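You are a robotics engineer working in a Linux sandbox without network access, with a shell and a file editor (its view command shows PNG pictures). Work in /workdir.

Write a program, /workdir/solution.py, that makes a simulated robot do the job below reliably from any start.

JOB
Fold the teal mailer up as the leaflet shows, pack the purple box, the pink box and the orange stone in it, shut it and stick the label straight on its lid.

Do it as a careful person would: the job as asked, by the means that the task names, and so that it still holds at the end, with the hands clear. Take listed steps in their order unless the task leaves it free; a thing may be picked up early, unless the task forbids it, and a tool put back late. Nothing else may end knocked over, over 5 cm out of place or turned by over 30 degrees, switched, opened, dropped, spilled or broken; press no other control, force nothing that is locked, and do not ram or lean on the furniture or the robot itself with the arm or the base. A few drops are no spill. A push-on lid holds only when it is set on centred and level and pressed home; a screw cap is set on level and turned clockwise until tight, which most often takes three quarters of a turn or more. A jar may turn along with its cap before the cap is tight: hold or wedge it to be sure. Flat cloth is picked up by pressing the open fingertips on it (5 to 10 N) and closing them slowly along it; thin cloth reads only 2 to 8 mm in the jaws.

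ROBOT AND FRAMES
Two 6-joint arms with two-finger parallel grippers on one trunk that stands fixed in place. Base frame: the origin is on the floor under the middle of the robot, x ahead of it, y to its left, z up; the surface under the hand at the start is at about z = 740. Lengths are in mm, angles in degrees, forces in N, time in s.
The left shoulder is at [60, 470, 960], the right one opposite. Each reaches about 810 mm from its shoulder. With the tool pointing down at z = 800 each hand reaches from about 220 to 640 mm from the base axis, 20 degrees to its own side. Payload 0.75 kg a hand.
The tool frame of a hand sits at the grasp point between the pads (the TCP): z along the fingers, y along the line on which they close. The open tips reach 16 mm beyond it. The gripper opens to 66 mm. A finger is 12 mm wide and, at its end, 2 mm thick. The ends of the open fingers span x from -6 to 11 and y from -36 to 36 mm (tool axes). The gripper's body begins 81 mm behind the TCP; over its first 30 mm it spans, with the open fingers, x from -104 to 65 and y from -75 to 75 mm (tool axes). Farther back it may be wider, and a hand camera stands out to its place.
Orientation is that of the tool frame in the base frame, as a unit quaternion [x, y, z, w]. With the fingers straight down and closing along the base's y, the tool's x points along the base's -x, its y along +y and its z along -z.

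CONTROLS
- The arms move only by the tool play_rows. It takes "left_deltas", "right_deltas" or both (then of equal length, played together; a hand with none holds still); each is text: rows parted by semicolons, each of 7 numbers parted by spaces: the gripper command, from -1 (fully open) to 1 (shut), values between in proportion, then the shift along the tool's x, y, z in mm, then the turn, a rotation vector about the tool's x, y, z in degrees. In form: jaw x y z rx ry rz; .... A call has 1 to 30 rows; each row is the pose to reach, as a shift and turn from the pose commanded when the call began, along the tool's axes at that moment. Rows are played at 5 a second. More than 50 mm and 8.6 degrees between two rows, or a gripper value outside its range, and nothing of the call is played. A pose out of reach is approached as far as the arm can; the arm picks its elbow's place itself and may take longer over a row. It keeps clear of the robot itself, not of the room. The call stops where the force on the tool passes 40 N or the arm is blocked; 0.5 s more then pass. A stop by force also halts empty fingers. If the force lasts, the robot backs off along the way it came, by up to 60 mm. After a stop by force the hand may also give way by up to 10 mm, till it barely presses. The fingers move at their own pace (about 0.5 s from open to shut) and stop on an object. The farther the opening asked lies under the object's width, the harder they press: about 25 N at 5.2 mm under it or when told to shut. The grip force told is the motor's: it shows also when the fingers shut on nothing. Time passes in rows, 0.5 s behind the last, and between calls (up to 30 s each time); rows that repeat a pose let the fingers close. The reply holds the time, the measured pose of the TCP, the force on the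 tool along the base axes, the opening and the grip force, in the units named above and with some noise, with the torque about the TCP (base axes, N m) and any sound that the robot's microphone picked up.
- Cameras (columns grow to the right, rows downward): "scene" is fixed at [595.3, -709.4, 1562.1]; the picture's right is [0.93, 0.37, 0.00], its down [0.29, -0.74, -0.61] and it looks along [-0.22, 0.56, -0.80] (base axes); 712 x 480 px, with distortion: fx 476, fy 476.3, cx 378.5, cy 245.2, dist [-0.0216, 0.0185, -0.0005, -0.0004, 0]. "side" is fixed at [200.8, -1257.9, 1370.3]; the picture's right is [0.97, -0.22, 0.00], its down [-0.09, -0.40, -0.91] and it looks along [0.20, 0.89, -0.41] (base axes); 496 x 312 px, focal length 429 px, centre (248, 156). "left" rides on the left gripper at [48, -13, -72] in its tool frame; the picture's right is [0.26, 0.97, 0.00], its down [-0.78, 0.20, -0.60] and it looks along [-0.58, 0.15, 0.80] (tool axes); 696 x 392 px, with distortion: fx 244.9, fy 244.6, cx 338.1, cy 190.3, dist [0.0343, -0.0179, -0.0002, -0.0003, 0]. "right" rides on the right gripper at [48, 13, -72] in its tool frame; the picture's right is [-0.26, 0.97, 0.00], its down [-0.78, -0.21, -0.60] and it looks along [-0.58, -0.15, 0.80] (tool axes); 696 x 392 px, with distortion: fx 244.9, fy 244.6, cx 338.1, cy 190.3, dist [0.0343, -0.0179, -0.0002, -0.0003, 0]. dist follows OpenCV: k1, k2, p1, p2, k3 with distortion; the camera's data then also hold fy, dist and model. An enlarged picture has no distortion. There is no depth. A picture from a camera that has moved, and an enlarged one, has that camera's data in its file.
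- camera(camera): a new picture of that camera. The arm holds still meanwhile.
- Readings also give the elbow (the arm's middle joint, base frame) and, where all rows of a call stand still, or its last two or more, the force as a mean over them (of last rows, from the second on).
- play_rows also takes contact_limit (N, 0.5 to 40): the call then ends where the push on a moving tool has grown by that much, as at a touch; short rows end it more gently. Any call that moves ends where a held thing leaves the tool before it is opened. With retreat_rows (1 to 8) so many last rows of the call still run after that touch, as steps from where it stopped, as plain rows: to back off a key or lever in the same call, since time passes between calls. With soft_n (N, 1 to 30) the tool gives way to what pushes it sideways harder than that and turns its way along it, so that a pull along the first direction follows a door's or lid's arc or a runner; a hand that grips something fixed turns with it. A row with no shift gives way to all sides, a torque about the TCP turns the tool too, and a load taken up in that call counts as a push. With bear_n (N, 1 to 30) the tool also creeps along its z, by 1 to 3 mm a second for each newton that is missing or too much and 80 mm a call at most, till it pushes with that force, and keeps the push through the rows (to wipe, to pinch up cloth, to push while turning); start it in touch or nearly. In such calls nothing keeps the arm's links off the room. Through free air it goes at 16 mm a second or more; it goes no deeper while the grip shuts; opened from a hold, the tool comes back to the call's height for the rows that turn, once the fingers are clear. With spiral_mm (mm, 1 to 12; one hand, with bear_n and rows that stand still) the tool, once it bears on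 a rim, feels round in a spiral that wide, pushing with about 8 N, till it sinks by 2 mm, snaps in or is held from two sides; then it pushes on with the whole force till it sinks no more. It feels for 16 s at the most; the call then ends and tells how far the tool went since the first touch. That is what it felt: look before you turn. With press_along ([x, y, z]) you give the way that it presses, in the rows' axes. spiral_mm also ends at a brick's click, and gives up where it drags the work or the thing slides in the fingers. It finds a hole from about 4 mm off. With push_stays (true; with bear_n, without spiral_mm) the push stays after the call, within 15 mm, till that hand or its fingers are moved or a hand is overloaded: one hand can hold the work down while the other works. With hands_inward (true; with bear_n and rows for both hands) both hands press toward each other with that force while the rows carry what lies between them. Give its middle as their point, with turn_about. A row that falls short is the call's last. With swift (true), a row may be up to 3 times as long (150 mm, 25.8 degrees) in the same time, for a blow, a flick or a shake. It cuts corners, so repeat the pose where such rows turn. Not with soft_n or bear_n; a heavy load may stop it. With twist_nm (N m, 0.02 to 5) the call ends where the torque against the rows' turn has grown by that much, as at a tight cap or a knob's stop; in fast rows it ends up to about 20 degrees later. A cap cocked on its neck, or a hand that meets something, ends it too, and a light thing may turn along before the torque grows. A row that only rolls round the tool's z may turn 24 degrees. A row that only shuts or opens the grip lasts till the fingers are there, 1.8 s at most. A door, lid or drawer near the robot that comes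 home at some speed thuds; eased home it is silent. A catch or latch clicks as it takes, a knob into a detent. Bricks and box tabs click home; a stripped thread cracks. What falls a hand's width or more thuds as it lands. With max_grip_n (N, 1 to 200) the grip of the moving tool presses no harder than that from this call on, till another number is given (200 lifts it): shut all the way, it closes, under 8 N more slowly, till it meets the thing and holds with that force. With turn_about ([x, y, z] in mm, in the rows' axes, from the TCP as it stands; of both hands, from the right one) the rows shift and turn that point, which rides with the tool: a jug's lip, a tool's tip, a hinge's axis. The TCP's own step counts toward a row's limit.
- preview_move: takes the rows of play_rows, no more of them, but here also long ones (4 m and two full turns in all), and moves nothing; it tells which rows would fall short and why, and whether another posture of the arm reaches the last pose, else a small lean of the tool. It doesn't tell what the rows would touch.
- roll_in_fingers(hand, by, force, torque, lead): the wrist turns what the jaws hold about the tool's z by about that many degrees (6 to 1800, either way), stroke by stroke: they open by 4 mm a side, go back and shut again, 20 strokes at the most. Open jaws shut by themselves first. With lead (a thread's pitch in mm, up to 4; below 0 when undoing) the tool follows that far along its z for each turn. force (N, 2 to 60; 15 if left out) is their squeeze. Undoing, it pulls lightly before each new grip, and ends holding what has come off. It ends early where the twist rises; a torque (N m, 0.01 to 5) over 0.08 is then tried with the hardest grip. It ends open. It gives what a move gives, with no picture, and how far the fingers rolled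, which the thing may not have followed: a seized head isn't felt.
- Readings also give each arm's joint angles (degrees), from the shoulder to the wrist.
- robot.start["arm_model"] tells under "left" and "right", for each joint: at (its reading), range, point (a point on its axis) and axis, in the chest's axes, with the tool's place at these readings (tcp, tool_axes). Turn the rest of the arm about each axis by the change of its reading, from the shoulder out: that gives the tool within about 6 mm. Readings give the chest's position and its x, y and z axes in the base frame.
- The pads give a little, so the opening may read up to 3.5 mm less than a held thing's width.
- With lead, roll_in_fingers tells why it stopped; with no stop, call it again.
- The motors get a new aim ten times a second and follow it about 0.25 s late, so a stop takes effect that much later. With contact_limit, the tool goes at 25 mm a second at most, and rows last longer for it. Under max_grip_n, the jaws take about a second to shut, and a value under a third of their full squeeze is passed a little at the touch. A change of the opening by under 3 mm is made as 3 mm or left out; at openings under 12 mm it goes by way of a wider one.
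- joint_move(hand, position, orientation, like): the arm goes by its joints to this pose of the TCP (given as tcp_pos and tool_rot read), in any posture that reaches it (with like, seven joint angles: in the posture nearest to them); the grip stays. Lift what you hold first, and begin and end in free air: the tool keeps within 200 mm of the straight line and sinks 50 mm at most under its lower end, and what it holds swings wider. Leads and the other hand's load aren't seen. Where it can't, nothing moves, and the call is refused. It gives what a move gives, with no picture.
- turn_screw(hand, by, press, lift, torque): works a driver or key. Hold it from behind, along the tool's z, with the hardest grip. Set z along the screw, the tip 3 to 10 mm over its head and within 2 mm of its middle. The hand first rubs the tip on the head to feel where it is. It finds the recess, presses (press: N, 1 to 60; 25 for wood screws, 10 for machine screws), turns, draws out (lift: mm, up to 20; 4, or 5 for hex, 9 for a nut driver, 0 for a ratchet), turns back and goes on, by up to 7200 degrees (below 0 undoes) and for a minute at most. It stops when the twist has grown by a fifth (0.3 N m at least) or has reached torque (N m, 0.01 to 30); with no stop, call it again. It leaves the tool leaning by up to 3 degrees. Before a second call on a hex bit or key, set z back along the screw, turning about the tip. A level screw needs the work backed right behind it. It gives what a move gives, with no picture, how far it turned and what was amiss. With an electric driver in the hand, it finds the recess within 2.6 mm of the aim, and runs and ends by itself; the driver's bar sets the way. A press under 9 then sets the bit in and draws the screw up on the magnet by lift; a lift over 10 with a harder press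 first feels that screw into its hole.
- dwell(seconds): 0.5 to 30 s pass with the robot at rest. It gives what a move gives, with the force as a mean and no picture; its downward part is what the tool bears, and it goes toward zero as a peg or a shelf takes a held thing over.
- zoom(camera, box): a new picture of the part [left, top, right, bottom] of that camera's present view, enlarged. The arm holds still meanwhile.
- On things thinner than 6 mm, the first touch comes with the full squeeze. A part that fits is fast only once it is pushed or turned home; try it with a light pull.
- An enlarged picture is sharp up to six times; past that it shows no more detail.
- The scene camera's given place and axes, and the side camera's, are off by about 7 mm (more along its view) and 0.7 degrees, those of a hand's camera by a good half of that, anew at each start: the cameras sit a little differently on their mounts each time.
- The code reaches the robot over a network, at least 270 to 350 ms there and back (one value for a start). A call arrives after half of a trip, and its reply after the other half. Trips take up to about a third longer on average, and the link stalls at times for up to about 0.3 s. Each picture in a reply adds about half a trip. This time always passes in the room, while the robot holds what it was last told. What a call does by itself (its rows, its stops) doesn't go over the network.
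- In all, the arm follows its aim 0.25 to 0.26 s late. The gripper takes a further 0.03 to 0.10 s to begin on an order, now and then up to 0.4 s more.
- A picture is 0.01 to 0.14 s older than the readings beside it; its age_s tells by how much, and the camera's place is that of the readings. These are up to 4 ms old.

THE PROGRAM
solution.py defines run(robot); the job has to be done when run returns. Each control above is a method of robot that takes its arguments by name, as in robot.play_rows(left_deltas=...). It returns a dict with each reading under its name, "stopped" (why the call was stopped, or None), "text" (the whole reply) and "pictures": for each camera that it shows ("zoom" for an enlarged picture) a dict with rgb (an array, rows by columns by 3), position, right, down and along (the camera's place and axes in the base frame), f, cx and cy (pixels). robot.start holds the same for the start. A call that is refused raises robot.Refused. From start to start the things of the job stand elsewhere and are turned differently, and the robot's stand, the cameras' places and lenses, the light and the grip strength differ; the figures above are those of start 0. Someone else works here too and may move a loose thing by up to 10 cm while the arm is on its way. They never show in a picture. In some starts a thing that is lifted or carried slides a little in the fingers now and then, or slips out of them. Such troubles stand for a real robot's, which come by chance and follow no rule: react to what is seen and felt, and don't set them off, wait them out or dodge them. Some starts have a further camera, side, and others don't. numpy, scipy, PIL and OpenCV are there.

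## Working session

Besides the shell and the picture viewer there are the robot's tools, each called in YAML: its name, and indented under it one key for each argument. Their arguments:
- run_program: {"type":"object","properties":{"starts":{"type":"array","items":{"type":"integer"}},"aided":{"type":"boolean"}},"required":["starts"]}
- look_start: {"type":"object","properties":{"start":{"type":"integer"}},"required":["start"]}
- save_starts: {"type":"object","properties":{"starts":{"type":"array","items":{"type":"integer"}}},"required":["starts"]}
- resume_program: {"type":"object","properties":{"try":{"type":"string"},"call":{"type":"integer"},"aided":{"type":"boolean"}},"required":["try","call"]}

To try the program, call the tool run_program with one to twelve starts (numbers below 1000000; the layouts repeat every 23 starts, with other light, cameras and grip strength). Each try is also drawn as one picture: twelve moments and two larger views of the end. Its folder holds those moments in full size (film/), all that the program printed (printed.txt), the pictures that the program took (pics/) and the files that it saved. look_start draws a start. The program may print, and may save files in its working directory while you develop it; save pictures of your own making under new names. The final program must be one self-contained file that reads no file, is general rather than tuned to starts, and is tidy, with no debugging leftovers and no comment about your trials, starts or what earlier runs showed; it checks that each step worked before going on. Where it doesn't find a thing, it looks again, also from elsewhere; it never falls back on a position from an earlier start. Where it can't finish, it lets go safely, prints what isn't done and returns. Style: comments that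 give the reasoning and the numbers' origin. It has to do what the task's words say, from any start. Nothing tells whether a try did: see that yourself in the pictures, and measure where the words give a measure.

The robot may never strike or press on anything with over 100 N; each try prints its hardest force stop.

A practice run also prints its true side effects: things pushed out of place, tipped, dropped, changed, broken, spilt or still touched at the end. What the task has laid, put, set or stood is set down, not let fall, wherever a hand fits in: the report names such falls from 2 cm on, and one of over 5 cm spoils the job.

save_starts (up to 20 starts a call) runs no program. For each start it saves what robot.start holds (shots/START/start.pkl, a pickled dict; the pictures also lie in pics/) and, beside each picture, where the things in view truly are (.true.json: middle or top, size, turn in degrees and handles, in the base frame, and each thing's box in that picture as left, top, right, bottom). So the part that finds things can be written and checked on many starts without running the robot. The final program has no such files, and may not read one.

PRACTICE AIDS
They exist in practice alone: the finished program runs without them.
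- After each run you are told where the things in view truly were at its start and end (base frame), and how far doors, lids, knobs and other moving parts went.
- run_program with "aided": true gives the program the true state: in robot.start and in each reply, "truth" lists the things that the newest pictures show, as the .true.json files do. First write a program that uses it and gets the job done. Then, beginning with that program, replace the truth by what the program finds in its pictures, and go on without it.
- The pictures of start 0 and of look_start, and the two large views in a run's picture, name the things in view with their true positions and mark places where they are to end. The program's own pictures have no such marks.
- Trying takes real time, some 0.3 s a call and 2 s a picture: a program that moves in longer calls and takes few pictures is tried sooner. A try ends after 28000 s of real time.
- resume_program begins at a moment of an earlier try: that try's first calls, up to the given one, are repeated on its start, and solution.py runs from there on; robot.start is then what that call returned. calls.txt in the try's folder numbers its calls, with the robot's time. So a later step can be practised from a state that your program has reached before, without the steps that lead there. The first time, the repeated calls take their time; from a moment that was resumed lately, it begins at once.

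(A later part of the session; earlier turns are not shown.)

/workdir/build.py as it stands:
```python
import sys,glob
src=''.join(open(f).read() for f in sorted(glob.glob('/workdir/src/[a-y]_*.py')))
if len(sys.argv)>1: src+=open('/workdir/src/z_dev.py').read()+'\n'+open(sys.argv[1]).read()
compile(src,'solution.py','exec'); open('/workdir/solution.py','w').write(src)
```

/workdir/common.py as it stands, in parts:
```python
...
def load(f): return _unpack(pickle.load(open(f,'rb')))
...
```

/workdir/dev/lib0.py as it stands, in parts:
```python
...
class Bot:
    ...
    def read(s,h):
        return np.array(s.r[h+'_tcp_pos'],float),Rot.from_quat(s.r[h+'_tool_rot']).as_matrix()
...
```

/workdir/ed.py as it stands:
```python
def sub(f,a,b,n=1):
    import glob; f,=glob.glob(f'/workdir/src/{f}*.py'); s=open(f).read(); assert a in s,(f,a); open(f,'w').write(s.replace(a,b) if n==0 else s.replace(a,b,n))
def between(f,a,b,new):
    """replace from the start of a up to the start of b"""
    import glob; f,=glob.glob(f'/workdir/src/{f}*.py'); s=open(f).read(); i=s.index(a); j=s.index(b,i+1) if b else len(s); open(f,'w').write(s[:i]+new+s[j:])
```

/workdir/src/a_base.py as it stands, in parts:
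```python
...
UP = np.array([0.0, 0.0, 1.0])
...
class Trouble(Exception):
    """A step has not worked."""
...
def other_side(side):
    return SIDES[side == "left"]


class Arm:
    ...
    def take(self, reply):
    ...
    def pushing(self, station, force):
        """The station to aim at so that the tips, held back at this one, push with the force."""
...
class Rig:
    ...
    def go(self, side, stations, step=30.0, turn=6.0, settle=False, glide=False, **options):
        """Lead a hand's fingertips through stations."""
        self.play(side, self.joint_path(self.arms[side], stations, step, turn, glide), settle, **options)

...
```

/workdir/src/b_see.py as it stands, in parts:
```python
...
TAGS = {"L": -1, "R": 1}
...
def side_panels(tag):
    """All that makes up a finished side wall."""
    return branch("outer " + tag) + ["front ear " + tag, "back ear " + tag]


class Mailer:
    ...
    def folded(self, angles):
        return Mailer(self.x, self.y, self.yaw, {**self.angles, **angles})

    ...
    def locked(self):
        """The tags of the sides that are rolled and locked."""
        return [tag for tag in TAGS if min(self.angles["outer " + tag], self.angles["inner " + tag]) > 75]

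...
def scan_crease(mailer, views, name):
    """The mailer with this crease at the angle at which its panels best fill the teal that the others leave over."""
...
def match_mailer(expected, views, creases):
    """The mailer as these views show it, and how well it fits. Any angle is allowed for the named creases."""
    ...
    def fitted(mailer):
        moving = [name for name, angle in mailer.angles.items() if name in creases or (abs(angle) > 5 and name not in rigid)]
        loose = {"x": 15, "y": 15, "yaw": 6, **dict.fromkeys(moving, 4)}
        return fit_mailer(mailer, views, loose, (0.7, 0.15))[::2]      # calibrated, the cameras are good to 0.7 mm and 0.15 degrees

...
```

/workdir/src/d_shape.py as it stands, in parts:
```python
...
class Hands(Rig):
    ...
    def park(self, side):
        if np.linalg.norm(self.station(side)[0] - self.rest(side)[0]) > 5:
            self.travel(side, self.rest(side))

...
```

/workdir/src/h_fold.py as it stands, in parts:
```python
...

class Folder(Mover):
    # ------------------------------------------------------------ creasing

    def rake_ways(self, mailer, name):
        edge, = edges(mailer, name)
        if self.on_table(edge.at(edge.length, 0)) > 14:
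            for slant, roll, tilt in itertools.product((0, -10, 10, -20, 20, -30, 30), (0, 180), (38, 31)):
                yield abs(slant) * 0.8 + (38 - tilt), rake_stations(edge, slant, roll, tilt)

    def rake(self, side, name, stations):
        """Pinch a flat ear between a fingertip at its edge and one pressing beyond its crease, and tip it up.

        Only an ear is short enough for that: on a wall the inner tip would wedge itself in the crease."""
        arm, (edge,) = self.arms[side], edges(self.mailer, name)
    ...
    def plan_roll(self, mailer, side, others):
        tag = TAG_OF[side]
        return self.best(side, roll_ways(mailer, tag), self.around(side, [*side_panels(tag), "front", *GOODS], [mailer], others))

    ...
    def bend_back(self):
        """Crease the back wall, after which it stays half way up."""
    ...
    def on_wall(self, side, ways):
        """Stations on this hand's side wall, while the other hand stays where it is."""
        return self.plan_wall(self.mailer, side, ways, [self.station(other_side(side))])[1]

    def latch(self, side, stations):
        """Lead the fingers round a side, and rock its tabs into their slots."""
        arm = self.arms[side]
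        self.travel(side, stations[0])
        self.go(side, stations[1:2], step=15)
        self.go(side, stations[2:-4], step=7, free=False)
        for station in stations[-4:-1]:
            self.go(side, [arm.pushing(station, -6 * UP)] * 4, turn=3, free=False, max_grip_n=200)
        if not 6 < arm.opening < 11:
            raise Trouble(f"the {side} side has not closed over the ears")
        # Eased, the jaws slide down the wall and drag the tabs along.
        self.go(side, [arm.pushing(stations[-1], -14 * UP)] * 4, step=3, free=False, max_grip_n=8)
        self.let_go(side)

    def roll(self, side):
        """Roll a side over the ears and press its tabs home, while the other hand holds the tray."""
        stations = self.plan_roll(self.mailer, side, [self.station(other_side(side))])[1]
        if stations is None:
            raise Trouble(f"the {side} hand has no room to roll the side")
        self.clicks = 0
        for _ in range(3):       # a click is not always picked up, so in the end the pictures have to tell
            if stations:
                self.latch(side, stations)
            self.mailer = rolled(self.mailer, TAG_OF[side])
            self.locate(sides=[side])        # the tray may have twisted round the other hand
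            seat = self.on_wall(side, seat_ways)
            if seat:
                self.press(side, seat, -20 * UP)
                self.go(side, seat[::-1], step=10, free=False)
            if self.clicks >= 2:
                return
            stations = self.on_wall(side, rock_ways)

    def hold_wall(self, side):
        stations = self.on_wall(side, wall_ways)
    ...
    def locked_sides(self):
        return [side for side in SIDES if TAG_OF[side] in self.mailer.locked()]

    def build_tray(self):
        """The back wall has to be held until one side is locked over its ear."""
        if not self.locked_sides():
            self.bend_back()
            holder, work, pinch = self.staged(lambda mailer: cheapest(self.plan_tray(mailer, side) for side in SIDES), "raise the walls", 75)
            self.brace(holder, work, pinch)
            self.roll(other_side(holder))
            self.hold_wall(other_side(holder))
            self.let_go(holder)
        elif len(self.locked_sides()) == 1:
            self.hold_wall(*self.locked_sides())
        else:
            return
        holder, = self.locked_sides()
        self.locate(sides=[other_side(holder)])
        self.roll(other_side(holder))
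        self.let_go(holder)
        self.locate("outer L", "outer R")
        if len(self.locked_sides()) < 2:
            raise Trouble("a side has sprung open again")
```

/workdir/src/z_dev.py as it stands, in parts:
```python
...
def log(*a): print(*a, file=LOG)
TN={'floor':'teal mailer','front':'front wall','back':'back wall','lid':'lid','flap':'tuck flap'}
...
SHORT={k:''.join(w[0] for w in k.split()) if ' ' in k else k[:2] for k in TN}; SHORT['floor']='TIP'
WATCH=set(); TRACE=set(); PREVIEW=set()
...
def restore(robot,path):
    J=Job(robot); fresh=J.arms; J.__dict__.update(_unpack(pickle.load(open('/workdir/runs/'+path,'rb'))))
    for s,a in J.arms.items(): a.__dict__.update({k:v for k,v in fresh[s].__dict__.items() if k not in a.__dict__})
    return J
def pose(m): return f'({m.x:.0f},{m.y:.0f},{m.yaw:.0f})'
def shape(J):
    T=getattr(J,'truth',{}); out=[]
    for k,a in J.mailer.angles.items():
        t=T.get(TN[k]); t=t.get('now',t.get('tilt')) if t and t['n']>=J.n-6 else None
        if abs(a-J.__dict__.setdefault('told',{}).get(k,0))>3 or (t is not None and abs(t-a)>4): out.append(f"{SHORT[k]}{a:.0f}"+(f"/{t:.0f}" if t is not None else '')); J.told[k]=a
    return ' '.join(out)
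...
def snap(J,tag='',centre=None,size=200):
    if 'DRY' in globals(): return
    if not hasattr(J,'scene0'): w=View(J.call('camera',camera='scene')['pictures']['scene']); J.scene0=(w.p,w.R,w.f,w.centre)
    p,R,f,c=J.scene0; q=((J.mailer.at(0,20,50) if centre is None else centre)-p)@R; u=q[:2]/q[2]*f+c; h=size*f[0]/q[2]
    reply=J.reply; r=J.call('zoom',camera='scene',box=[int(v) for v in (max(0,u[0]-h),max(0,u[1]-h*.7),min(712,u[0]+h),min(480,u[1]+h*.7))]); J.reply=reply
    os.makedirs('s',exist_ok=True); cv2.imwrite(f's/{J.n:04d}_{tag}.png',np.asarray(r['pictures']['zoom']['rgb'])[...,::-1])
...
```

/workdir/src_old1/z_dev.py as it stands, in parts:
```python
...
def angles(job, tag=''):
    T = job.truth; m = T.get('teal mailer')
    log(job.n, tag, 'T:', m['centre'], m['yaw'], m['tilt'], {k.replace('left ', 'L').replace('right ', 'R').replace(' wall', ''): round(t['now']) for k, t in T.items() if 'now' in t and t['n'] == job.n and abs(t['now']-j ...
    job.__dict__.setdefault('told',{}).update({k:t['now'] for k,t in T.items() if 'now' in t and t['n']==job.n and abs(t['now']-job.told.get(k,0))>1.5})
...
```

```bash
cd /workdir && cat >> src/z_dev.py <<'EOF'
def pick(robot,*paths):
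    """the checkpoint that matches robot.start"""
    global JOB
    def miss(p):
        J=restore(robot,p); return sum(np.linalg.norm(a.tcp-robot.start[s+'_tcp_pos']) for s,a in J.arms.items())
    import glob
    paths=[q[len('/workdir/runs/'):] for p in paths for q in glob.glob('/workdir/runs/'+p)]
    p=min(paths,key=miss); log('picked',p,round(miss(p),1)); J=JOB=restore(robot,p); J.path=p
    for s,a in J.arms.items(): a.take(robot.start)
    return J
EOF
cat > x.py <<'EOF'
def run(robot):
    J=pick(robot,'138_start7[368]/ck_r.pkl'); WATCH.add('latch')
    try: J.roll(other_side(J.holder))
    except Trouble as e: log('TROUBLE',e)
EOF
python3 build.py x.py
```

```text
(no output)
```

resume_program:
  try: "138_start76"
  call: 287
  aided: true

```text
start 76: the program ran to its end; ended at 834 s after 22 calls; force stops 0; side effects: parcel left back ear is still touched; picture: runs/139_start76/film.png
truly, at the start (base frame, mm): teal mailer middle [303.0, 18.0, 741.0], turned -108.0 degrees; purple box middle [400.0, 328.0, 748.0], turned -10.0 degrees; teal mailer inside top [307.0, 16.0, 743.0], turned -108.0 degrees; pink box middle [293.0, -352.0, 748.0], turned -120.0 degrees; orange stone middle [288.0, -235.0, 749.0], turned 48.0 degrees; label middle [408.0, -267.0, 815.0], turned -109.0 degrees; label feeder middle [443.0, -280.0, 777.0], turned -109.0 degrees; mailer leaflet middle [653.0, -261.0, 873.0], turned -92.0 degrees; teal mailer left outer wall middle [341.0, 134.0, 741.0], turned to -0.0 degrees (shut 90.0, open 0.0); teal mailer left wall top middle [351.0, 165.0, 741.0], turned to 0.0 degrees (shut 90.0, open 0.0); teal mailer left back ear middle [414.0, 100.0, 741.0], turned to 0.0 degrees (shut 90.0, open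 0.0); teal mailer right lid wing middle [425.0, -130.0, 741.0], turned to 0.0 degrees (shut 90.0, open 0.0); teal mailer left front ear middle [262.0, 150.0, 741.0], turned to -0.0 degrees (shut 90.0, open 0.0); teal mailer left inner wall middle [361.0, 195.0, 741.0], turned to 0.0 degrees (shut 90.0, open 0.0); teal mailer back wall middle [381.0, -8.0, 741.0], turned to -0.0 degrees (shut 90.0, open 0.0); teal mailer front wall middle [226.0, 43.0, 741.0], turned to -0.0 degrees (shut 90.0, open 0.0)
truly, at the end (base frame, mm): teal mailer middle [372.0, 92.0, 742.0], turned -88.0 degrees; purple box middle [622.0, 365.0, 748.0], turned 0.0 degrees; teal mailer inside top [376.0, 92.0, 743.0], turned -88.0 degrees; pink box middle [293.0, -352.0, 748.0], turned -120.0 degrees; orange stone middle [420.0, -431.0, 749.0], turned 89.0 degrees; label middle [408.0, -267.0, 815.0], turned -109.0 degrees; teal mailer left back ear middle [399.0, 183.0, 770.0], turned to 89.5 degrees (shut 90.0, open 0.0); teal mailer left outer wall middle [367.0, 211.0, 756.0], turned to 30.5 degrees (shut 90.0, open 0.0); teal mailer left front ear middle [338.0, 181.0, 770.0], turned to 89.5 degrees (shut 90.0, open 0.0); teal mailer right wall top middle [376.0, 2.0, 800.0], turned to 89.8 degrees (shut 90.0, open 0.0); teal mailer left wall top middle [366.0, 238.0, 773.0], turned to 1.1 degrees (shut 90.0, open 0.0); teal mailer left lid wing middle [424.0, 198.0, 851.0], turned to 1.1 degrees (shut 90.0, open 0.0); teal mailer right lid wing middle [433.0, -9.0, 851.0], turned to 1.1 degrees (shut 90.0, open 0.0); teal mailer right front ear middle [345.0, 1.0, 770.0], turned to 89.4 degrees (shut 90.0, open 0.0); teal mailer left inner wall middle [365.0, 265.0, 790.0], turned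 to 1.1 degrees (shut 90.0, open 0.0); teal mailer right inner wall middle [375.0, 6.0, 771.0], turned to 89.5 degrees (shut 90.0, open 0.0)
truly, parts that move: teal mailer left outer wall turns from 90 (shut) to 0 (open) degrees: -0 at the start, -0 to 75.7 on the way, 30.5 at the end; teal mailer left wall top turns from 90 (shut) to 0 (open) degrees: 0 at the start, 0 to 7.7 on the way, 1.1 at the end; teal mailer left back ear turns from 90 (shut) to 0 (open) degrees: 0 at the start, 0 to 169.2 on the way, 89.5 at the end; teal mailer right lid wing turns from 90 (shut) to 0 (open) degrees: 0 at the start, 0 to 2.7 on the way, 1.1 at the end; teal mailer left front ear turns from 90 (shut) to 0 (open) degrees: -0 at the start, -0.7 to 171.7 on the way, 89.5 at the end; teal mailer left inner wall turns from 90 (shut) to 0 (open) degrees: 0 at the start, 0 to 6.8 on the way, 1.1 at the end; teal mailer back wall turns from 90 (shut) to 0 (open) degrees: -0 at the start, -8.7 to 92.6 on the way, 87.8 at the end; teal mailer front wall turns from 90 (shut) to 0 (open) degrees: -0 at the start, -0.7 to 134.4 on the way, 87.4 at the end
```

```bash
cd /workdir && cut -c1-250 runs/139_start76/log.txt; cat L | head -20
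```

```text
picked 138_start76/ck_r.pkl 0.6
    289 latch4 r A [225.6  -7.3  42.2] B [205.7  -8.4  46.2] lag [-0.5 -0.5 -0. ] F [-1.  1.  1.] o 20.3 0.1
         tray[ 1. -8.  2.]-0.0 ba88 feL90 beL89 oL30 oR35
    293 latch5 r A [93.5 -3.8 22.7] B [71.4 -4.  24.3] lag [-0.7  3.8  4.9] F [ 5. -2.  3.] o 22.1 17.0
         tray[-2. -6.  1.]1.0 feL90 beL90 oL30 feR89 beR89 oR89 tR98 iR62
    295 latch7 r A [96.6 -8.  23. ] B [76.3 -8.  24.8] lag [-7.5  4.5 13.6] F [-9.  6.  3.] o 20.3 17.5
         tray[ 1. -9.  1.]1.0 feL90 beL89 oL30 feR89 beR89 oR89 tR92 iR71
    297 latch7 r A [96.2 -7.5 23.3] B [81.7 -7.8 25.4] lag [-5.5  4.6 14. ] F [-3.  2.  8.] o 14.6 21.2
         tray[ 1. -9.  1.]-0.0 feL90 beL89 oL30 feR89 beR89 oR89 tR75 iR96
    299 latch7 r A [95.5 -7.6 22.3] B [86.5 -7.4 21.7] lag [-2.   5.7 11.8] F [ 9. -5. 12.] o 9.0 17.2
         tray[ 0. -9.  1.]-0.0 feL90 beL90 oL30 feR90 beR90 oR90 tR75 iR105
  ! 301 None click, click 
    301 latch11 r A [ 95.8 -12.    6.2] B [ 86.4 -11.7   5.6] lag [-6.3  8.4 18.3] F [ 3. -2. 17.] o 9.4 7.6
         tray[ 0. -9.  1.]-0.0 feL90 beL89 oL30 feR90 beR90 oR90 tR80 iR100
    305 loc (381,91,-89) d2 e(9.1,-1.0,-0.5) 231:0.65 feR90/89 oR90/90 tR90/80 iR90/99
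#!/bin/bash
# last run: log + montage of snaps
d=$(ls -d /workdir/runs/* | tail -1); echo $d; cat $d/log.txt | cut -c1-${W:-330}; tail -5 $d/printed.txt
ls $d/s/*.png >/dev/null 2>&1 && python3 /workdir/mont.py ${1:-4} ${2:-400} $d/s/*.png
```

```bash
cd /workdir && cat > x.py <<'EOF'
def run(robot):
    J=pick(robot,'138_start7[368]/ck_r.pkl'); TRACE.add('latch')
    try: J.roll(other_side(J.holder))
    except Trouble as e: log('TROUBLE',e); snap(J,'t'); log(shape(J)); T=J.truth; log(*[f"{SHORT[k]}{T[v]['now']:.0f}" for k,v in TN.items() if v in T and T[v]['n']==J.n and abs(T[v].get('now',0))>3])
EOF
python3 build.py x.py
```

```text
(no output)
```

resume_program:
  try: "138_start76"
  call: 287
  aided: true

```text
start 76: the program ran to its end; ended at 808 s after 9 calls; force stops 0; side effects: parcel front is still touched; parcel left back ear is still touched; parcel right side is still touched; parcel right inner is still touched; picture: runs/140_start76/film.png
truly, at the start (base frame, mm): teal mailer middle [303.0, 18.0, 741.0], turned -108.0 degrees; purple box middle [400.0, 328.0, 748.0], turned -10.0 degrees; teal mailer inside top [307.0, 16.0, 743.0], turned -108.0 degrees; pink box middle [293.0, -352.0, 748.0], turned -120.0 degrees; orange stone middle [288.0, -235.0, 749.0], turned 48.0 degrees; label middle [408.0, -267.0, 815.0], turned -109.0 degrees; label feeder middle [443.0, -280.0, 777.0], turned -109.0 degrees; mailer leaflet middle [653.0, -261.0, 873.0], turned -92.0 degrees; teal mailer left outer wall middle [341.0, 134.0, 741.0], turned to -0.0 degrees (shut 90.0, open 0.0); teal mailer left wall top middle [351.0, 165.0, 741.0], turned to 0.0 degrees (shut 90.0, open 0.0); teal mailer left back ear middle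 [414.0, 100.0, 741.0], turned to 0.0 degrees (shut 90.0, open 0.0); teal mailer right lid wing middle [425.0, -130.0, 741.0], turned to 0.0 degrees (shut 90.0, open 0.0); teal mailer left front ear middle [262.0, 150.0, 741.0], turned to -0.0 degrees (shut 90.0, open 0.0); teal mailer left inner wall middle [361.0, 195.0, 741.0], turned to 0.0 degrees (shut 90.0, open 0.0); teal mailer back wall middle [381.0, -8.0, 741.0], turned to -0.0 degrees (shut 90.0, open 0.0); teal mailer front wall middle [226.0, 43.0, 741.0], turned to -0.0 degrees (shut 90.0, open 0.0)
truly, at the end (base frame, mm): teal mailer middle [371.0, 92.0, 741.0], turned -88.0 degrees; purple box middle [622.0, 365.0, 748.0], turned 0.0 degrees; teal mailer inside top [375.0, 92.0, 743.0], turned -88.0 degrees; pink box middle [293.0, -352.0, 748.0], turned -120.0 degrees; orange stone middle [420.0, -431.0, 749.0], turned 89.0 degrees; label middle [408.0, -267.0, 815.0], turned -109.0 degrees; teal mailer left back ear middle [398.0, 183.0, 770.0], turned to 89.5 degrees (shut 90.0, open 0.0); teal mailer right inner wall middle [374.0, 8.0, 773.0], turned to 104.6 degrees (shut 90.0, open 0.0); teal mailer right outer wall middle [375.0, -1.0, 771.0], turned to 90.4 degrees (shut 90.0, open 0.0); teal mailer right wall top middle [375.0, 2.0, 801.0], turned to 69.5 degrees (shut 90.0, open 0.0); teal mailer right front ear middle [343.0, 1.0, 771.0], turned to 90.0 degrees (shut 90.0, open 0.0); teal mailer right back ear middle [405.0, 3.0, 770.0], turned to 90.0 degrees (shut 90.0, open 0.0); teal mailer left outer wall middle [367.0, 210.0, 756.0], turned to 30.5 degrees (shut 90.0, open 0.0); teal mailer left front ear middle [336.0, 180.0, 771.0], turned to 89.5 degrees (shut 90.0, open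 0.0); teal mailer left wall top middle [366.0, 238.0, 773.0], turned to 1.1 degrees (shut 90.0, open 0.0); teal mailer left lid wing middle [424.0, 197.0, 851.0], turned to 1.1 degrees (shut 90.0, open 0.0)
truly, parts that move: teal mailer left outer wall turns from 90 (shut) to 0 (open) degrees: -0 at the start, -0 to 30.5 on the way, 30.5 at the end; teal mailer left wall top turns from 90 (shut) to 0 (open) degrees: 0 at the start, 0 to 1.1 on the way, 1.1 at the end; teal mailer left back ear turns from 90 (shut) to 0 (open) degrees: 0 at the start, 0 to 89.9 on the way, 89.5 at the end; teal mailer right lid wing turns from 90 (shut) to 0 (open) degrees: 0 at the start, 0 to 1.1 on the way, 1.1 at the end; teal mailer left front ear turns from 90 (shut) to 0 (open) degrees: -0 at the start, -0 to 89.6 on the way, 89.5 at the end; teal mailer left inner wall turns from 90 (shut) to 0 (open) degrees: 0 at the start, 0 to 1.2 on the way, 1.2 at the end; teal mailer back wall turns from 90 (shut) to 0 (open) degrees: -0 at the start, -0 to 88.3 on the way, 88.2 at the end; teal mailer front wall turns from 90 (shut) to 0 (open) degrees: -0 at the start, -0 to 85.8 on the way, 85.8 at the end
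```

```bash
cd /workdir && ./L
```

```text
/workdir/runs/140_start76
picked 138_start76/ck_r.pkl 0.3
    289 latch4 r A [225.6  -7.2  41.5] B [205.7  -8.4  45.5] lag [-0.4 -0.4 -0.7] F [-2.  1.  3.] o 20.3 0.0
    291 latch5 r A [92.9  0.4 26.9] B [71.6  0.2 28.8] lag [-0.9  8.1  9.2] F [ 4. -1.  4.] o 21.4 15.6
    292 latch7 r A [96.3 -4.  27.6] B [76.9 -4.  29.4] lag [-7.4  8.5 18.1] F [-9.  6.  5.] o 19.5 17.3
    293 latch7 r A [96.4 -3.8 27.7] B [80.9 -4.1 30.1] lag [-5.9  8.3 18.5] F [-5.  3.  8.] o 15.7 20.3
    294 latch7 r A [96.4 -4.1 27.2] B [81.  -3.5 26.4] lag [-4.3  9.4 16.6] F [ 7. -4. 14.] o 15.5 19.8
TROUBLE the right side has not closed over the ears
feR83/90 oR35/90 tR0/70 iR0/104
feL90 beL90 oL30 feR90 beR90 oR90 tR70 iR104
```

```bash
cd /workdir && cat > /tmp/e.py <<'EOF'
from ed import *
sub('h_','''        for station in stations[-4:-1]:
            self.go(side, [arm.pushing(station, -6 * UP)] * 4, turn=3, free=False, max_grip_n=200)
        if not 6 < arm.opening < 11:
            raise Trouble(f"the {side} side has not closed over the ears")
''','''        for _ in range(3):
            for station in stations[-4:-1]:
                self.go(side, [arm.pushing(station, -6 * UP)] * 4, turn=3, free=False, max_grip_n=200)
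            if arm.opening < 11:         # three cards thick; more, and the tabs still jam on the floor
                break
        if not 6 < arm.opening < 24:
            raise Trouble(f"the {side} side has not closed over the ears")
''')
EOF
PYTHONPATH=. python3 /tmp/e.py; cat > x.py <<'EOF'
def run(robot):
    J=pick(robot,'138_start7[368]/ck_r.pkl'); TRACE.add('latch')
    try: J.roll(other_side(J.holder))
    except Trouble as e: log('TROUBLE',e)
    snap(J,'t'); T=J.truth; log(*[f"{SHORT[k]}{T[v]['now']:.0f}" for k,v in TN.items() if v in T and T[v]['n']==J.n and abs(T[v].get('now',0))>3])
EOF
python3 build.py x.py
```

```text
(no output)
```

resume_program:
  try: "138_start76"
  call: 287
  aided: true

```text
start 76: the program ran to its end; ended at 842 s after 24 calls; force stops 0; side effects: parcel left back ear is still touched; picture: runs/141_start76/film.png
truly, at the start (base frame, mm): teal mailer middle [303.0, 18.0, 741.0], turned -108.0 degrees; purple box middle [400.0, 328.0, 748.0], turned -10.0 degrees; teal mailer inside top [307.0, 16.0, 743.0], turned -108.0 degrees; pink box middle [293.0, -352.0, 748.0], turned -120.0 degrees; orange stone middle [288.0, -235.0, 749.0], turned 48.0 degrees; label middle [408.0, -267.0, 815.0], turned -109.0 degrees; label feeder middle [443.0, -280.0, 777.0], turned -109.0 degrees; mailer leaflet middle [653.0, -261.0, 873.0], turned -92.0 degrees; teal mailer left outer wall middle [341.0, 134.0, 741.0], turned to -0.0 degrees (shut 90.0, open 0.0); teal mailer left wall top middle [351.0, 165.0, 741.0], turned to 0.0 degrees (shut 90.0, open 0.0); teal mailer left back ear middle [414.0, 100.0, 741.0], turned to 0.0 degrees (shut 90.0, open 0.0); teal mailer right lid wing middle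 [425.0, -130.0, 741.0], turned to 0.0 degrees (shut 90.0, open 0.0); teal mailer left front ear middle [262.0, 150.0, 741.0], turned to -0.0 degrees (shut 90.0, open 0.0); teal mailer left inner wall middle [361.0, 195.0, 741.0], turned to 0.0 degrees (shut 90.0, open 0.0); teal mailer back wall middle [381.0, -8.0, 741.0], turned to -0.0 degrees (shut 90.0, open 0.0); teal mailer front wall middle [226.0, 43.0, 741.0], turned to -0.0 degrees (shut 90.0, open 0.0)
truly, at the end (base frame, mm): teal mailer middle [372.0, 92.0, 742.0], turned -88.0 degrees; purple box middle [622.0, 365.0, 748.0], turned 0.0 degrees; pink box middle [293.0, -352.0, 748.0], turned -120.0 degrees; orange stone middle [420.0, -431.0, 749.0], turned 89.0 degrees; label middle [408.0, -267.0, 815.0], turned -109.0 degrees; teal mailer left back ear middle [398.0, 183.0, 770.0], turned to 89.4 degrees (shut 90.0, open 0.0); teal mailer left outer wall middle [367.0, 210.0, 756.0], turned to 30.5 degrees (shut 90.0, open 0.0); teal mailer left front ear middle [337.0, 180.0, 770.0], turned to 89.5 degrees (shut 90.0, open 0.0); teal mailer right wall top middle [375.0, 1.0, 800.0], turned to 89.3 degrees (shut 90.0, open 0.0); teal mailer left wall top middle [366.0, 238.0, 773.0], turned to 1.1 degrees (shut 90.0, open 0.0); teal mailer left lid wing middle [424.0, 197.0, 851.0], turned to 1.1 degrees (shut 90.0, open 0.0); teal mailer right lid wing middle [432.0, -9.0, 851.0], turned to 1.1 degrees (shut 90.0, open 0.0); teal mailer right front ear middle [344.0, 0.0, 770.0], turned to 89.4 degrees (shut 90.0, open 0.0); teal mailer right inner wall middle [375.0, 5.0, 771.0], turned to 90.0 degrees (shut 90.0, open 0.0); teal mailer right outer wall middle [375.0, -2.0, 771.0], turned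 to 89.5 degrees (shut 90.0, open 0.0); teal mailer left inner wall middle [365.0, 265.0, 790.0], turned to 1.1 degrees (shut 90.0, open 0.0)
truly, parts that move: teal mailer left outer wall turns from 90 (shut) to 0 (open) degrees: -0 at the start, -0 to 30.5 on the way, 30.5 at the end; teal mailer left wall top turns from 90 (shut) to 0 (open) degrees: 0 at the start, 0 to 1.1 on the way, 1.1 at the end; teal mailer left back ear turns from 90 (shut) to 0 (open) degrees: 0 at the start, 0 to 89.5 on the way, 89.4 at the end; teal mailer right lid wing turns from 90 (shut) to 0 (open) degrees: 0 at the start, 0 to 1.1 on the way, 1.1 at the end; teal mailer left front ear turns from 90 (shut) to 0 (open) degrees: -0 at the start, -0 to 89.6 on the way, 89.5 at the end; teal mailer left inner wall turns from 90 (shut) to 0 (open) degrees: 0 at the start, 0 to 1.2 on the way, 1.1 at the end; teal mailer back wall turns from 90 (shut) to 0 (open) degrees: -0 at the start, -0 to 88.3 on the way, 87.8 at the end; teal mailer front wall turns from 90 (shut) to 0 (open) degrees: -0 at the start, -0 to 87.4 on the way, 87.4 at the end
```

```bash
cd /workdir && ./L
```

```text
/workdir/runs/141_start76
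picked 138_start76/ck_r.pkl 0.3
    289 latch4 r A [225.8  -7.2  42. ] B [205.9  -8.3  46. ] lag [-0.3 -0.4 -0.2] F [-1.  0.  2.] o 20.3 0.1
  ! 291 stopped in row 10 (right hand): the held thing left the tool; the commanded pose is now the measured one None 
    295 latch5 r A [92.9  0.3 26. ] B [70.4  0.1 27.8] lag [-1.4  8.   8.3] F [ 4. -2.  5.] o 22.6 3.1
    296 latch8 r A [96.8 -5.  26.4] B [77.  -5.  28.3] lag [-7.1  7.5 17. ] F [-5.  4.  4.] o 19.8 16.5
    297 latch8 r A [96.9 -4.8 26.1] B [80.  -5.1 28.6] lag [-6.   7.3 17. ] F [-6.  4.  6.] o 17.1 18.8
    298 latch8 r A [96.8 -5.5 25.9] B [79.  -4.9 25. ] lag [-5.   8.  15.2] F [ 6. -3. 12.] o 17.9 20.2
    299 latch8 r A [96.2 -5.  24.9] B [87.2 -5.1 25.5] lag [-2.3  7.5 14.8] F [-3.  3.  7.] o 9.0 16.3
    300 latch8 r A [96.1 -4.7 24.1] B [86.3 -5.  25.5] lag [-3.3  7.4 14.5] F [-6.  4.  6.] o 9.9 17.9
  ! 301 None click, click 
    301 latch8 r A [96.3 -5.  23.7] B [87.4 -4.7 23.2] lag [-1.1  8.3 13.2] F [ 8. -4. 13.] o 9.0 16.1
    302 latch14 r A [ 96.4 -10.    6.3] B [87.  -9.7  5.7] lag [-5.7 10.4 18.5] F [ 5. -1. 18.] o 9.4 7.0
    305 loc (380,91,-89) d2 e(9.5,-1.3,-0.6) 225:0.64 feR90/89 oR90/90 tR90/80 iR90/99
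feL90 beL89 oL30 feR89 oR90 tR89 iR90
```

```bash
cd /workdir && cat src/e_survey.py; grep -n "def locked" -A12 src/b_see.py; grep -n "def fit_mailer" -A62 src/b_see.py
```

```text
# ---------------------------------------------------------------- getting to know the scene

def finger_mask(arm, view):
    """Where a hand's fingers may show in its picture, with 12 pixels to spare for the camera's seat."""
    mask, finger = np.zeros(view.card.shape, np.uint8), FINGER.points + (0, arm.opening / 2, 0)
    for s in (1, -1):
        pixels = view.project(finger * (1, s, 1) + TIP, arm.lens, arm.lens_axes)
        cv2.fillConvexPoly(mask, cv2.convexHull(np.clip(pixels, -3000, 3000).astype(np.int32)), 1)
    return cv2.dilate(mask, np.ones((25, 25), np.uint8)) > 0


class Surveyor(Hands):
    def __init__(self, robot):
        super().__init__(robot)
        self.white = {}          # how grey looks to each hand camera
        self.table = None        # its near right and far left corner

    def look(self, camera):
        view = View(self.call("camera", camera=camera)["pictures"][camera], self.white.get(camera, 1.0))
        if camera in SIDES:
            arm = self.arms[camera]
            view.readings = camera, arm.q.copy(), arm.way.copy()
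            view.p, view.R = arm.camera_pose(arm.q)
            view.fingers = finger_mask(arm, view)
        return view

    def peer_ways(self, side, target, distance, slant):
        """Ways to look at a spot from so many degrees off the vertical. It shows in the part of the picture that the open fingers leave free."""
        arm = self.arms[side]
        out = unit((target - arm.points[0]) * (1, 1, 0))
        for lean, roll, more in itertools.product((-10, 0, 15, 30, 45), range(-180, 180, 20), (0, 60, 120)):
            R = tool_axes(out * sind(lean) - UP * cosd(lean), cross(UP, out)) @ about_z(roll)
            sight = R @ arm.lens_axes @ vec(0, -sind(15), cosd(15))
            cost = abs(np.degrees(np.arccos(-sight[2])) - slant) / 2 + slant * abs(roll) / 400 + more / 6
            yield cost, [(target - (distance + more) * sight + R @ (TIP - arm.lens), R, OPEN)]

    def peer(self, side, target, distance, slant=0):
        self.travel(side, *self.choose(side, self.peer_ways(side, target, distance, slant), self.around(side), "look"))
        return self.look(side)

    def overlook(self, distance):
        """Pictures of the whole table from above."""
        views = []
        for side in SIDES:
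            self.park(other_side(side))
            views += [self.peer(side, vec(x, y * self.arms[side].sign, TABLE), distance) for x, y in ((350, 420), (520, 370), (520, 130), (330, 130))]
        self.park(side)
        return views

    def take_stock(self, views):
        """Note where the things stand. Returns the names of those that these views do not show."""
        for side in SIDES:
            own = [view for view in views if view.readings[0] == side]
            for view in own:
                view.p, view.R = self.arms[side].camera_pose(view.readings[1], way=view.readings[2])
            self.white[side] = grey_of(own, self.mailer)
            for view in own:
                view.balance(self.white[side])
        self.table = find_table(views, self.mailer)
        found = {name: find_goods(views, name, self.table) for name in GOODS}
        found["label"] = max((find_label(view, self.table) for view in views), key=lambda f: f[1])
        found["leaflet"] = find_leaflet(views)
        self.things.update({name: thing for name, (thing, score) in found.items() if score > FOUND})
        if "label" in self.things:
            self.things["feeder"] = feeder_of(self.things["label"])
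        return [name for name in (*GOODS, "label") if name not in self.things]

    def calibrate_arm(self, side, sightings, seats):
        """Look at the flat blank from postures like those of the work, and fit the arm's errors to what is seen."""
        arm, views, misfit = self.arms[side], [], []
        middle = self.mailer.at(0, 20, 0)
        out = unit((middle - arm.points[0]) * (1, 1, 0))
        across = cross(UP, out) * arm.sign
        # How far short of the blank's middle and how high the fingertips are, their lean out and across, and their roll.
        for short, height, lean, slant, roll in ((90, 230, 5, 0, 0), (60, 150, 15, -20, 40), (60, 110, 35, -25, 0), (20, 110, 35, 25, 10),
                                                 (50, 120, 10, 30, -50), (40, 100, 25, 0, -100), (100, 90, 0, 0, 50)):
            R = tool_axes(out * np.tan(np.radians(lean)) + across * np.tan(np.radians(slant)) - UP, cross(UP, out)) @ about_z(arm.sign * roll)
            ways = [(abs(more), [(middle - out * (short + more) + UP * height, R, OPEN)]) for more in range(-60, 200, 20)]
            stations = self.best(side, ways, self.around(side), 40)[1]
            if stations:
                self.travel(side, stations[0])
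                views.append(self.look(side))
                self.sight(arm, views[-1], sightings)
                if len(views) >= 3:
                    seats[side] = camera_seat(arm, views)
                self.mailer, misfit = calibrate(self.arms, self.mailer, sightings, seats)
        self.park(side)
        # The error model explains sightings of a blank that lay still to about one sigma.
        if sum(s.side == side for s in sightings) < max(5, len(views) - 1) or max(misfit) > 3:
            raise Trouble(f"the {side} hand's pictures of the blank do not agree")

    def sight(self, arm, view, sightings):
        """Work out from the flat blank's outline where this picture was taken."""
        wide = sum(s.side == arm.side for s in sightings) < 3
        tries = [self.mailer] + ([find_blank([view])[0]] if wide else [])
        fits = [(fit_mailer(m, [view], {}, (12, 4), (40, 28, 20, 14, 8, 5, 3, 3) if wide else (20, 14, 8, 5, 3, 3)), m) for m in tries]
        (_, poses, fit), placed = max(fits, key=lambda f: f[0][2]["good"])
        if fit["good"] >= 60 and fit["share"] > 0.6:
            sightings.append(Sighting(arm, placed, poses[0], fit["information"]))

    def survey(self):
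        """Find everything roughly, so as to keep clear of it; calibrate the arms on the blank; then find it exactly."""
        for side in SIDES:
            self.anchor(side)
        views = self.overlook(480)
        self.mailer = find_blank(views)[0]
        self.take_stock(views)
        sightings, seats = [], {}
        for side in SIDES:
            self.calibrate_arm(side, sightings, seats)
        self.things = {}
        missing = self.take_stock(views)
        for distance in (400, 540):
            missing = missing and self.take_stock(self.overlook(distance))
        if missing:
            raise Trouble(f"the {missing[0]} is nowhere to be seen")

    def locate(self, *creases, sides=SIDES):
        """Find the mailer again with these hands' cameras. Any angle is allowed for the named creases."""
        for distance, slant in ((340, 45), (380, 25), (460, 0)):
            views = [self.peer(side, self.mailer.at(0, 30, 30), distance, slant) for side in sides]
            for mailer in (self.mailer, None):
                mailer, fit = match_mailer(mailer or search_mailer(self.mailer, views), views, creases)
                if fit["share"] > 0.6 and fit["good"] > 50:
                    self.mailer = mailer
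                    return
        raise Trouble("the mailer is not to be seen in the shape that it should have")
157:    def locked(self):
158-        """The tags of the sides that are rolled and locked."""
159-        return [tag for tag in TAGS if min(self.angles["outer " + tag], self.angles["inner " + tag]) > 75]
160-
161-    def at(self, x, y, z):
162-        """A point of the box's frame (z above the table) in the robot's frame."""
163-        return self.axes @ vec(x, y, z) + vec(self.x, self.y, TABLE)
164-
165-    def local(self, point):
166-        return (np.asarray(point, float) - vec(self.x, self.y, TABLE)) @ self.axes
167-
168-    def frames(self):
169-        """For each panel the rotation and shift that take the flat blank's mid-plane to its place."""
275:def fit_mailer(mailer, views, loose, camera_sigma, reaches=(24, 14, 8, 5, 3, 3)):
276-    """Fit the mailer's outline to the views.
277-
278-    loose maps "x", "y", "yaw" and crease names to how far each may be off (one sigma); each camera may be
279-    off by camera_sigma (mm, degrees). Returns the fitted mailer, the cameras' poses, and details of the fit."""
280-    keys = list(loose)
281-    sigma = np.r_[[loose[k] for k in keys], np.tile(np.repeat(camera_sigma, 3), len(views))]
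282-    x = np.zeros(len(sigma))
283-
284-    def state(x):
285-        made = mailer.copy()
286-        for key, change in zip(keys, x):
287-            if key in made.angles:
288-                made.angles[key] += change
289-            else:
290-                setattr(made, key, getattr(made, key) + change)
291-        shifts = x[len(keys):].reshape(-1, 6)
292-        return made, [(v.p + d[:3], turned(d[3:]) @ v.R) for v, d in zip(views, shifts)]
293-
294-    def misses(x, matches):
295-        made, poses = state(x)
296-        frames = made.frames()
297-        out = []
298-        for view, pose, (groups, spots, target, across) in zip(views, poses, matches):
299-            points = np.empty_like(spots)
300-            for name, rows in groups.items():
301-                points[rows] = spots[rows] @ frames[name][0].T + frames[name][1]
302-            out.append(((view.project(points, *pose) - target) * across).sum(1))
303-        return np.concatenate(out)
304-
305-    for reach in reaches:
306-        made, poses = state(x)
307-        matches, expected = [], 0
308-        for view, pose in zip(views, poses):
309-            names, spots, pixels, across, cut = edge_points(made, view, *pose)
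310-            target, seen = teal_edges(view, pixels, across, cut, reach)
311-            expected += int(((sample(view.red, pixels + 3 * across) > 62) | (sample(view.teal, pixels + 3 * across) > 0.13)).sum())
312-            groups = {name: np.flatnonzero(names[seen] == name) for name in set(names[seen])}
313-            matches.append((groups, spots[seen], target[seen], across[seen]))
314-        scale = max(0.7, reach / 5)
315-        for _ in range(2):
316-            miss = misses(x, matches)
317-            J = np.column_stack([(misses(x + d, matches) - miss) / 0.02 for d in 0.02 * np.eye(len(x))])
318-            # Neighbouring points err alike, so a point counts as much as a pixel error of twice the scale.
319-            weight = 1 / (1 + (miss / scale) ** 2) / (2 * scale) ** 2
320-            information = (J.T * weight) @ J
321-            x = x - np.linalg.solve(information + np.diag(sigma ** -2.0), (J.T * weight) @ miss + x / sigma ** 2)
322-    good = int((np.abs(misses(x, matches)) < 1.5).sum())
323-    spread = np.sqrt(np.diag(np.linalg.inv(information + np.diag(sigma ** -2.0))))
324-    return (*state(x), dict(good=good, share=good / max(expected, 1), information=information, spread=dict(zip(keys, spread))))
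325-
326-
327-def search_mailer(mailer, views):
328-    """The place within 130 mm and 45 degrees of the expected one where most of the card's surface looks teal."""
329-    shifts = np.stack(np.meshgrid(*[np.arange(-128.0, 129, 8)] * 2, [0]), -1).reshape(-1, 1, 3)
330-    best = (-np.inf, None)
331-    for turn in range(-44, 45, 4):
332-        points = card_points(mailer.copy(yaw=mailer.yaw + turn))[::6] + shifts
333-        score = sum(np.nan_to_num(view.seen(view.card, points)).mean(1) for view in views)
334-        dx, dy, _ = shifts[score.argmax(), 0]
335-        best = max(best, (score.max(), mailer.copy(x=mailer.x + dx, y=mailer.y + dy, yaw=mailer.yaw + turn)), key=lambda b: b[0])
336-    return best[1]
337-
```

```bash
cd /workdir && sed -n 338,388p src/b_see.py; cat common.py | head -50; ls runs/138_start7[368]/v | tr '\n' ' ' | cut -c1-1500
```

```text
def silhouette(view, mailer, names):
    mask, frames = np.zeros(view.card.shape, np.uint8), mailer.frames()
    for name in names:
        R, t = frames[name]
        cv2.fillPoly(mask, [np.round(np.clip(view.project(RIMS[name][0] @ R.T + t), -2000, 2000)).astype(np.int32)], 1)
    return mask


def scan_crease(mailer, views, name):
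    """The mailer with this crease at the angle at which its panels best fill the teal that the others leave over."""
    others = [n for n in PANELS if n not in branch(name)]
    spare = [view.card * (1 - cv2.dilate(silhouette(view, mailer, others), np.ones((5, 5), np.uint8))) for view in views]

    def score(angle):
        # Where the views cannot tell, two pixels a degree keep the expected angle.
        shape = mailer.folded({name: angle})
        return sum((image * silhouette(view, shape, branch(name))).sum() for view, image in zip(views, spare)) - 2 * abs(angle - mailer.angles[name])

    return mailer.folded({name: max([mailer.angles[name], *range(0, 121, 3)], key=score)})


def match_mailer(expected, views, creases):
    """The mailer as these views show it, and how well it fits. Any angle is allowed for the named creases."""
    rigid = [name for tag in expected.locked() for name in side_panels(tag) + ["front", "back"]]

    def fitted(mailer):
        moving = [name for name, angle in mailer.angles.items() if name in creases or (abs(angle) > 5 and name not in rigid)]
        loose = {"x": 15, "y": 15, "yaw": 6, **dict.fromkeys(moving, 4)}
        return fit_mailer(mailer, views, loose, (0.7, 0.15))[::2]      # calibrated, the cameras are good to 0.7 mm and 0.15 degrees

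    def better(found, mailer):
        other = fitted(mailer)
        return other if other[1]["share"] > found[1]["share"] + 0.06 and other[1]["good"] > 0.8 * found[1]["good"] else found

    found = expected,
    for _ in range(1 + (len(creases) > 2)):
        mailer = found[0]
        for name in creases * (1 + (len(creases) > 2)):
            mailer = scan_crease(mailer, views, name)
        found = fitted(mailer)
    # With its back wall creased but free, the mailer may rock back on that crease, or come forward again.
    if found[1]["share"] < 0.75 and not rigid and 5 < expected.angles["back"] < 60:
        for back, part in itertools.product((15, 28, 42), (0, 0.6, 1)):
            found = better(found, expected.folded({"back": back, "floor": back * part}))
    # A panel that is seen against other card shows only by its cut edge, which the fit finds from up to 8 degrees off.
    for name, change in itertools.product(creases, (-16, 16)):
        if found[0].angles[name] > 20:
            found = better(found, found[0].folded({name: found[0].angles[name] + change}))
    mailer, fit = found
    return mailer.folded({"floor": mailer.angles["floor"] * (mailer.angles["floor"] > 5)}), fit
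import pickle,sys,glob,os,subprocess,time
_cwd=os.getcwd(); os.chdir('/tmp')
exec(compile(''.join(open(f).read() for f in sorted(glob.glob('/workdir/src/[a-z]_*.py'))),'sol','exec')); os.chdir(_cwd); LOG=sys.stdout; DRY=True
T=pickle.load(open('/workdir/truths.pkl','rb'))
def load(f): return _unpack(pickle.load(open(f,'rb')))
def sheet(ims,cols,w=None):
    ims=[np.nan_to_num(i).clip(0,255).astype(np.uint8) for i in ims]; ims=[np.dstack([i]*3) if i.ndim==2 else i for i in ims]
    h0,w0=ims[0].shape[:2]; w=w or w0; h=h0*w//w0
    ims=[cv2.resize(i,(w,h),interpolation=cv2.INTER_AREA) for i in ims]; ims+=[ims[0]*0]*(-len(ims)%cols)
    cv2.imwrite('/workdir/m.png',np.vstack([np.hstack(ims[k:k+cols]) for k in range(0,len(ims),cols)])[...,::-1])
def drawn(v,m):
    im=v.rgb.copy()
    for n,(R,t) in m.frames().items(): cv2.polylines(im,[np.round(np.clip(v.project(np.c_[PANELS[n][3],np.zeros(len(PANELS[n][3]))]@R.T+t),-2000,2000)*8).astype(np.int32)],True,(255,0,0),1,cv2.LINE_AA,3)
    return im
class Still:
    Refused=RuntimeError; start=pickle.load(open('/workdir/shots/22/start.pkl','rb'))
def ideal():
    J=Job(Still()); J.table=(vec(190,-600),vec(800,500))
    for s,a in J.arms.items():
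        a.q=a.q_aim=a.posture(*J.rest(s)[:2],a.postures([J.rest(s)])[0][0])[0]
    return J
def fmt(v): return f"{'--' if np.isinf(v) else int(v):>4}"
ROOMS=pickle.load(open('/workdir/rooms2.pkl','rb'))
def layout(L):
    J=ideal(); t=T[L]; m=t['teal mailer']; J.mailer=Mailer(*m['centre'][:2],m['yaw']); mid,near,far=ROOMS[L]; J.table=(vec(*near),vec(800,far))
    J.things={n:Thing(t[n]['centre'],t[n]['yaw']+90*('stone' in n),s) for n,s in GOODS.items()}
    l=J.things['label']=Thing((*t['label']['centre'][:2],FEED-3),t['label']['yaw'],(*LABEL,8)); J.things['feeder']=feeder_of(l)
    foot=vec(mid[0]-88,mid[1],TABLE); lf=Thing((*mid,872),-90,(426,200,265))
    lf.solid=Solid([[foot+lf.axes@vec(*c,z) for c in oblong(213,y,188)] for y,z in ((-12,0),(122,268))]); J.things['leaflet']=lf
    return J
def plan_view(J,extra=(),k=0.6):
    im=np.full((int(750*k),int(1300*k),3),255,np.uint8); P=lambda p: np.round(np.c_[(600-p[:,1])*k,(880-p[:,0])*k]).astype(np.int32)
    n,f=J.table; cv2.polylines(im,[P(np.array([n,(n[0],f[1]),f,(f[0],n[1])]))],True,(150,150,150))
    for nm,t in J.things.items(): cv2.polylines(im,[cv2.convexHull(P(t.solid.points))],True,(255,120,0) if nm in GOODS else (0,0,0),2)
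    for m in [J.mailer,*extra]:
        for nm,(R,t) in m.frames().items(): cv2.polylines(im,[P(np.c_[PANELS[nm][3],np.zeros(len(PANELS[nm][3]))]@R.T+t)],True,(0,150,150) if m is J.mailer else (0,0,255))
    return im
runs/138_start73/v: 0021_stock.pkl 0051_stock.pkl 0065_loc.pkl 0080_loc.pkl 0102_loc.pkl 0105_rec.pkl 0107_rec.pkl 0128_loc.pkl 0150_loc.pkl 0153_rec.pkl 0155_rec.pkl 0182_loc.pkl 0198_loc.pkl 0218_loc.pkl 0238_loc.pkl 0241_rec.pkl 0245_rec.pkl 0247_rec.pkl 0276_loc.pkl 0288_loc.pkl 0304_loc.pkl 0325_loc.pkl 0334_loc.pkl 0343_loc.pkl 0352_loc.pkl 0361_loc.pkl 0370_loc.pkl 0379_loc.pkl  runs/138_start76/v: 0022_stock.pkl 0052_stock.pkl 0066_loc.pkl 0081_loc.pkl 0104_loc.pkl 0107_rec.pkl 0109_rec.pkl 0121_rec.pkl 0123_rec.pkl 0143_loc.pkl 0166_loc.pkl 0182_loc.pkl 0198_loc.pkl 0219_loc.pkl 0239_loc.pkl 0259_loc.pkl 0271_loc.pkl 0287_loc.pkl 0305_loc.pkl 0314_loc.pkl 0323_loc.pkl 0332_loc.pkl 0341_loc.pkl 0350_loc.pkl 0359_loc.pkl  runs/138_start78/v: 0022_stock.pkl 0052_stock.pkl 0064_loc.pkl 0079_loc.pkl 0103_loc.pkl 0106_rec.pkl 0108_rec.pkl 0130_loc.pkl 0154_loc.pkl 0170_loc.pkl 0186_loc.pkl 0207_loc.pkl 0210_rec.pkl 0212_rec.pkl 0240_loc.pkl 0260_loc.pkl 0272_loc.pkl 0288_loc.pkl 0310_loc.pkl 0319_loc.pkl 0328_loc.pkl 0337_loc.pkl 0346_loc.pkl 0355_loc.pkl 0364_loc.pkl 
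```

```bash
cd /workdir && cat > /tmp/e.py <<'EOF'
from ed import *
sub('b_see','''            mailer = scan_crease(mailer, views, name)
        found = fitted(mailer)
''','''            mailer = scan_crease(mailer, views, name)
        for tag in TAGS:
            if "inner " + tag in creases and mailer.angles["outer " + tag] > 70:     # only a rolled side stays upright
                mailer = mailer.folded(dict.fromkeys(side_panels(tag), 90))
        found = fitted(mailer)
''')
sub('h_','''        """Roll a side over the ears and press its tabs home, while the other hand holds the tray."""
        stations = self.plan_roll(self.mailer, side, [self.station(other_side(side))])[1]
        if stations is None:
''','''        """Roll a side over the ears, unless it is there already, and press its tabs home."""
        if side in self.locked_sides():
            stations = self.on_wall(side, rock_ways)
        else:
            stations = self.plan_roll(self.mailer, side, [self.station(other_side(side))])[1]
        if stations is None:
''')
sub('h_','''            if self.clicks >= 2:
                return
            stations = self.on_wall(side, rock_ways)
''','''            if self.clicks >= 2:
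                break
            stations = self.on_wall(side, rock_ways)
        self.seated.add(side)
''')
sub('h_','''        if not self.locked_sides():
            self.bend_back()
''','''        self.seated &= set(self.locked_sides())
        for side in self.locked_sides():
            if side not in self.seated:      # the work on it was broken off
                self.roll(side)
                self.park(side)
        if not self.locked_sides():
            self.bend_back()
''')
sub('h_','''class Folder(Mover):
''','''class Folder(Mover):
    def __init__(self, robot):
        super().__init__(robot)
        self.seated = set()      # the sides whose tabs have been pressed home

''')
EOF
PYTHONPATH=. python3 /tmp/e.py; grep -n "def side_panels" -A3 src/*.py; cat > /tmp/t.py <<'EOF'
exec(open('/workdir/common.py').read())
for f in ['138_start73/v/0325','138_start73/v/0334','138_start76/v/0305','138_start78/v/0310']:
    d=load(f'/workdir/runs/{f}_loc.pkl'); m,fit=match_mailer(d['before'],d['views'],d['creases'])
    print(f,pose(m),fit['good'],round(fit['share'],2),{SHORT[k]:round(v) for k,v in m.angles.items() if abs(v)>3},m.locked())
EOF
python3 /tmp/t.py
```

```text
src/b_see.py:133:def side_panels(tag):
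src/b_see.py-134-    """All that makes up a finished side wall."""
src/b_see.py-135-    return branch("outer " + tag) + ["front ear " + tag, "back ear " + tag]
src/b_see.py-136-
138_start73/v/0325 (407,59,-103) 638 0.8 {'fr': 82, 'ba': 80, 'feL': 86, 'beL': 88, 'oL': 25, 'tL': 3, 'feR': 90, 'beR': 90, 'oR': 90, 'tR': 90, 'iR': 90} ['R']
138_start73/v/0334 (407,58,-103) 603 0.76 {'fr': 82, 'ba': 81, 'feL': 86, 'beL': 89, 'oL': 24, 'tL': 4, 'feR': 90, 'beR': 90, 'oR': 90, 'tR': 90, 'iR': 90} ['R']
138_start76/v/0305 (383,93,-89) 751 0.89 {'fr': 82, 'ba': 80, 'feL': 88, 'beL': 87, 'oL': 28, 'tL': 4, 'feR': 90, 'beR': 90, 'oR': 91, 'tR': 90, 'iR': 90} ['R']
138_start78/v/0310 (383,61,-101) 605 0.73 {'fr': 81, 'ba': 81, 'feL': 87, 'beL': 86, 'oL': 25, 'tL': 6, 'feR': 90, 'beR': 90, 'oR': 91, 'tR': 90, 'iR': 90} ['R']
```

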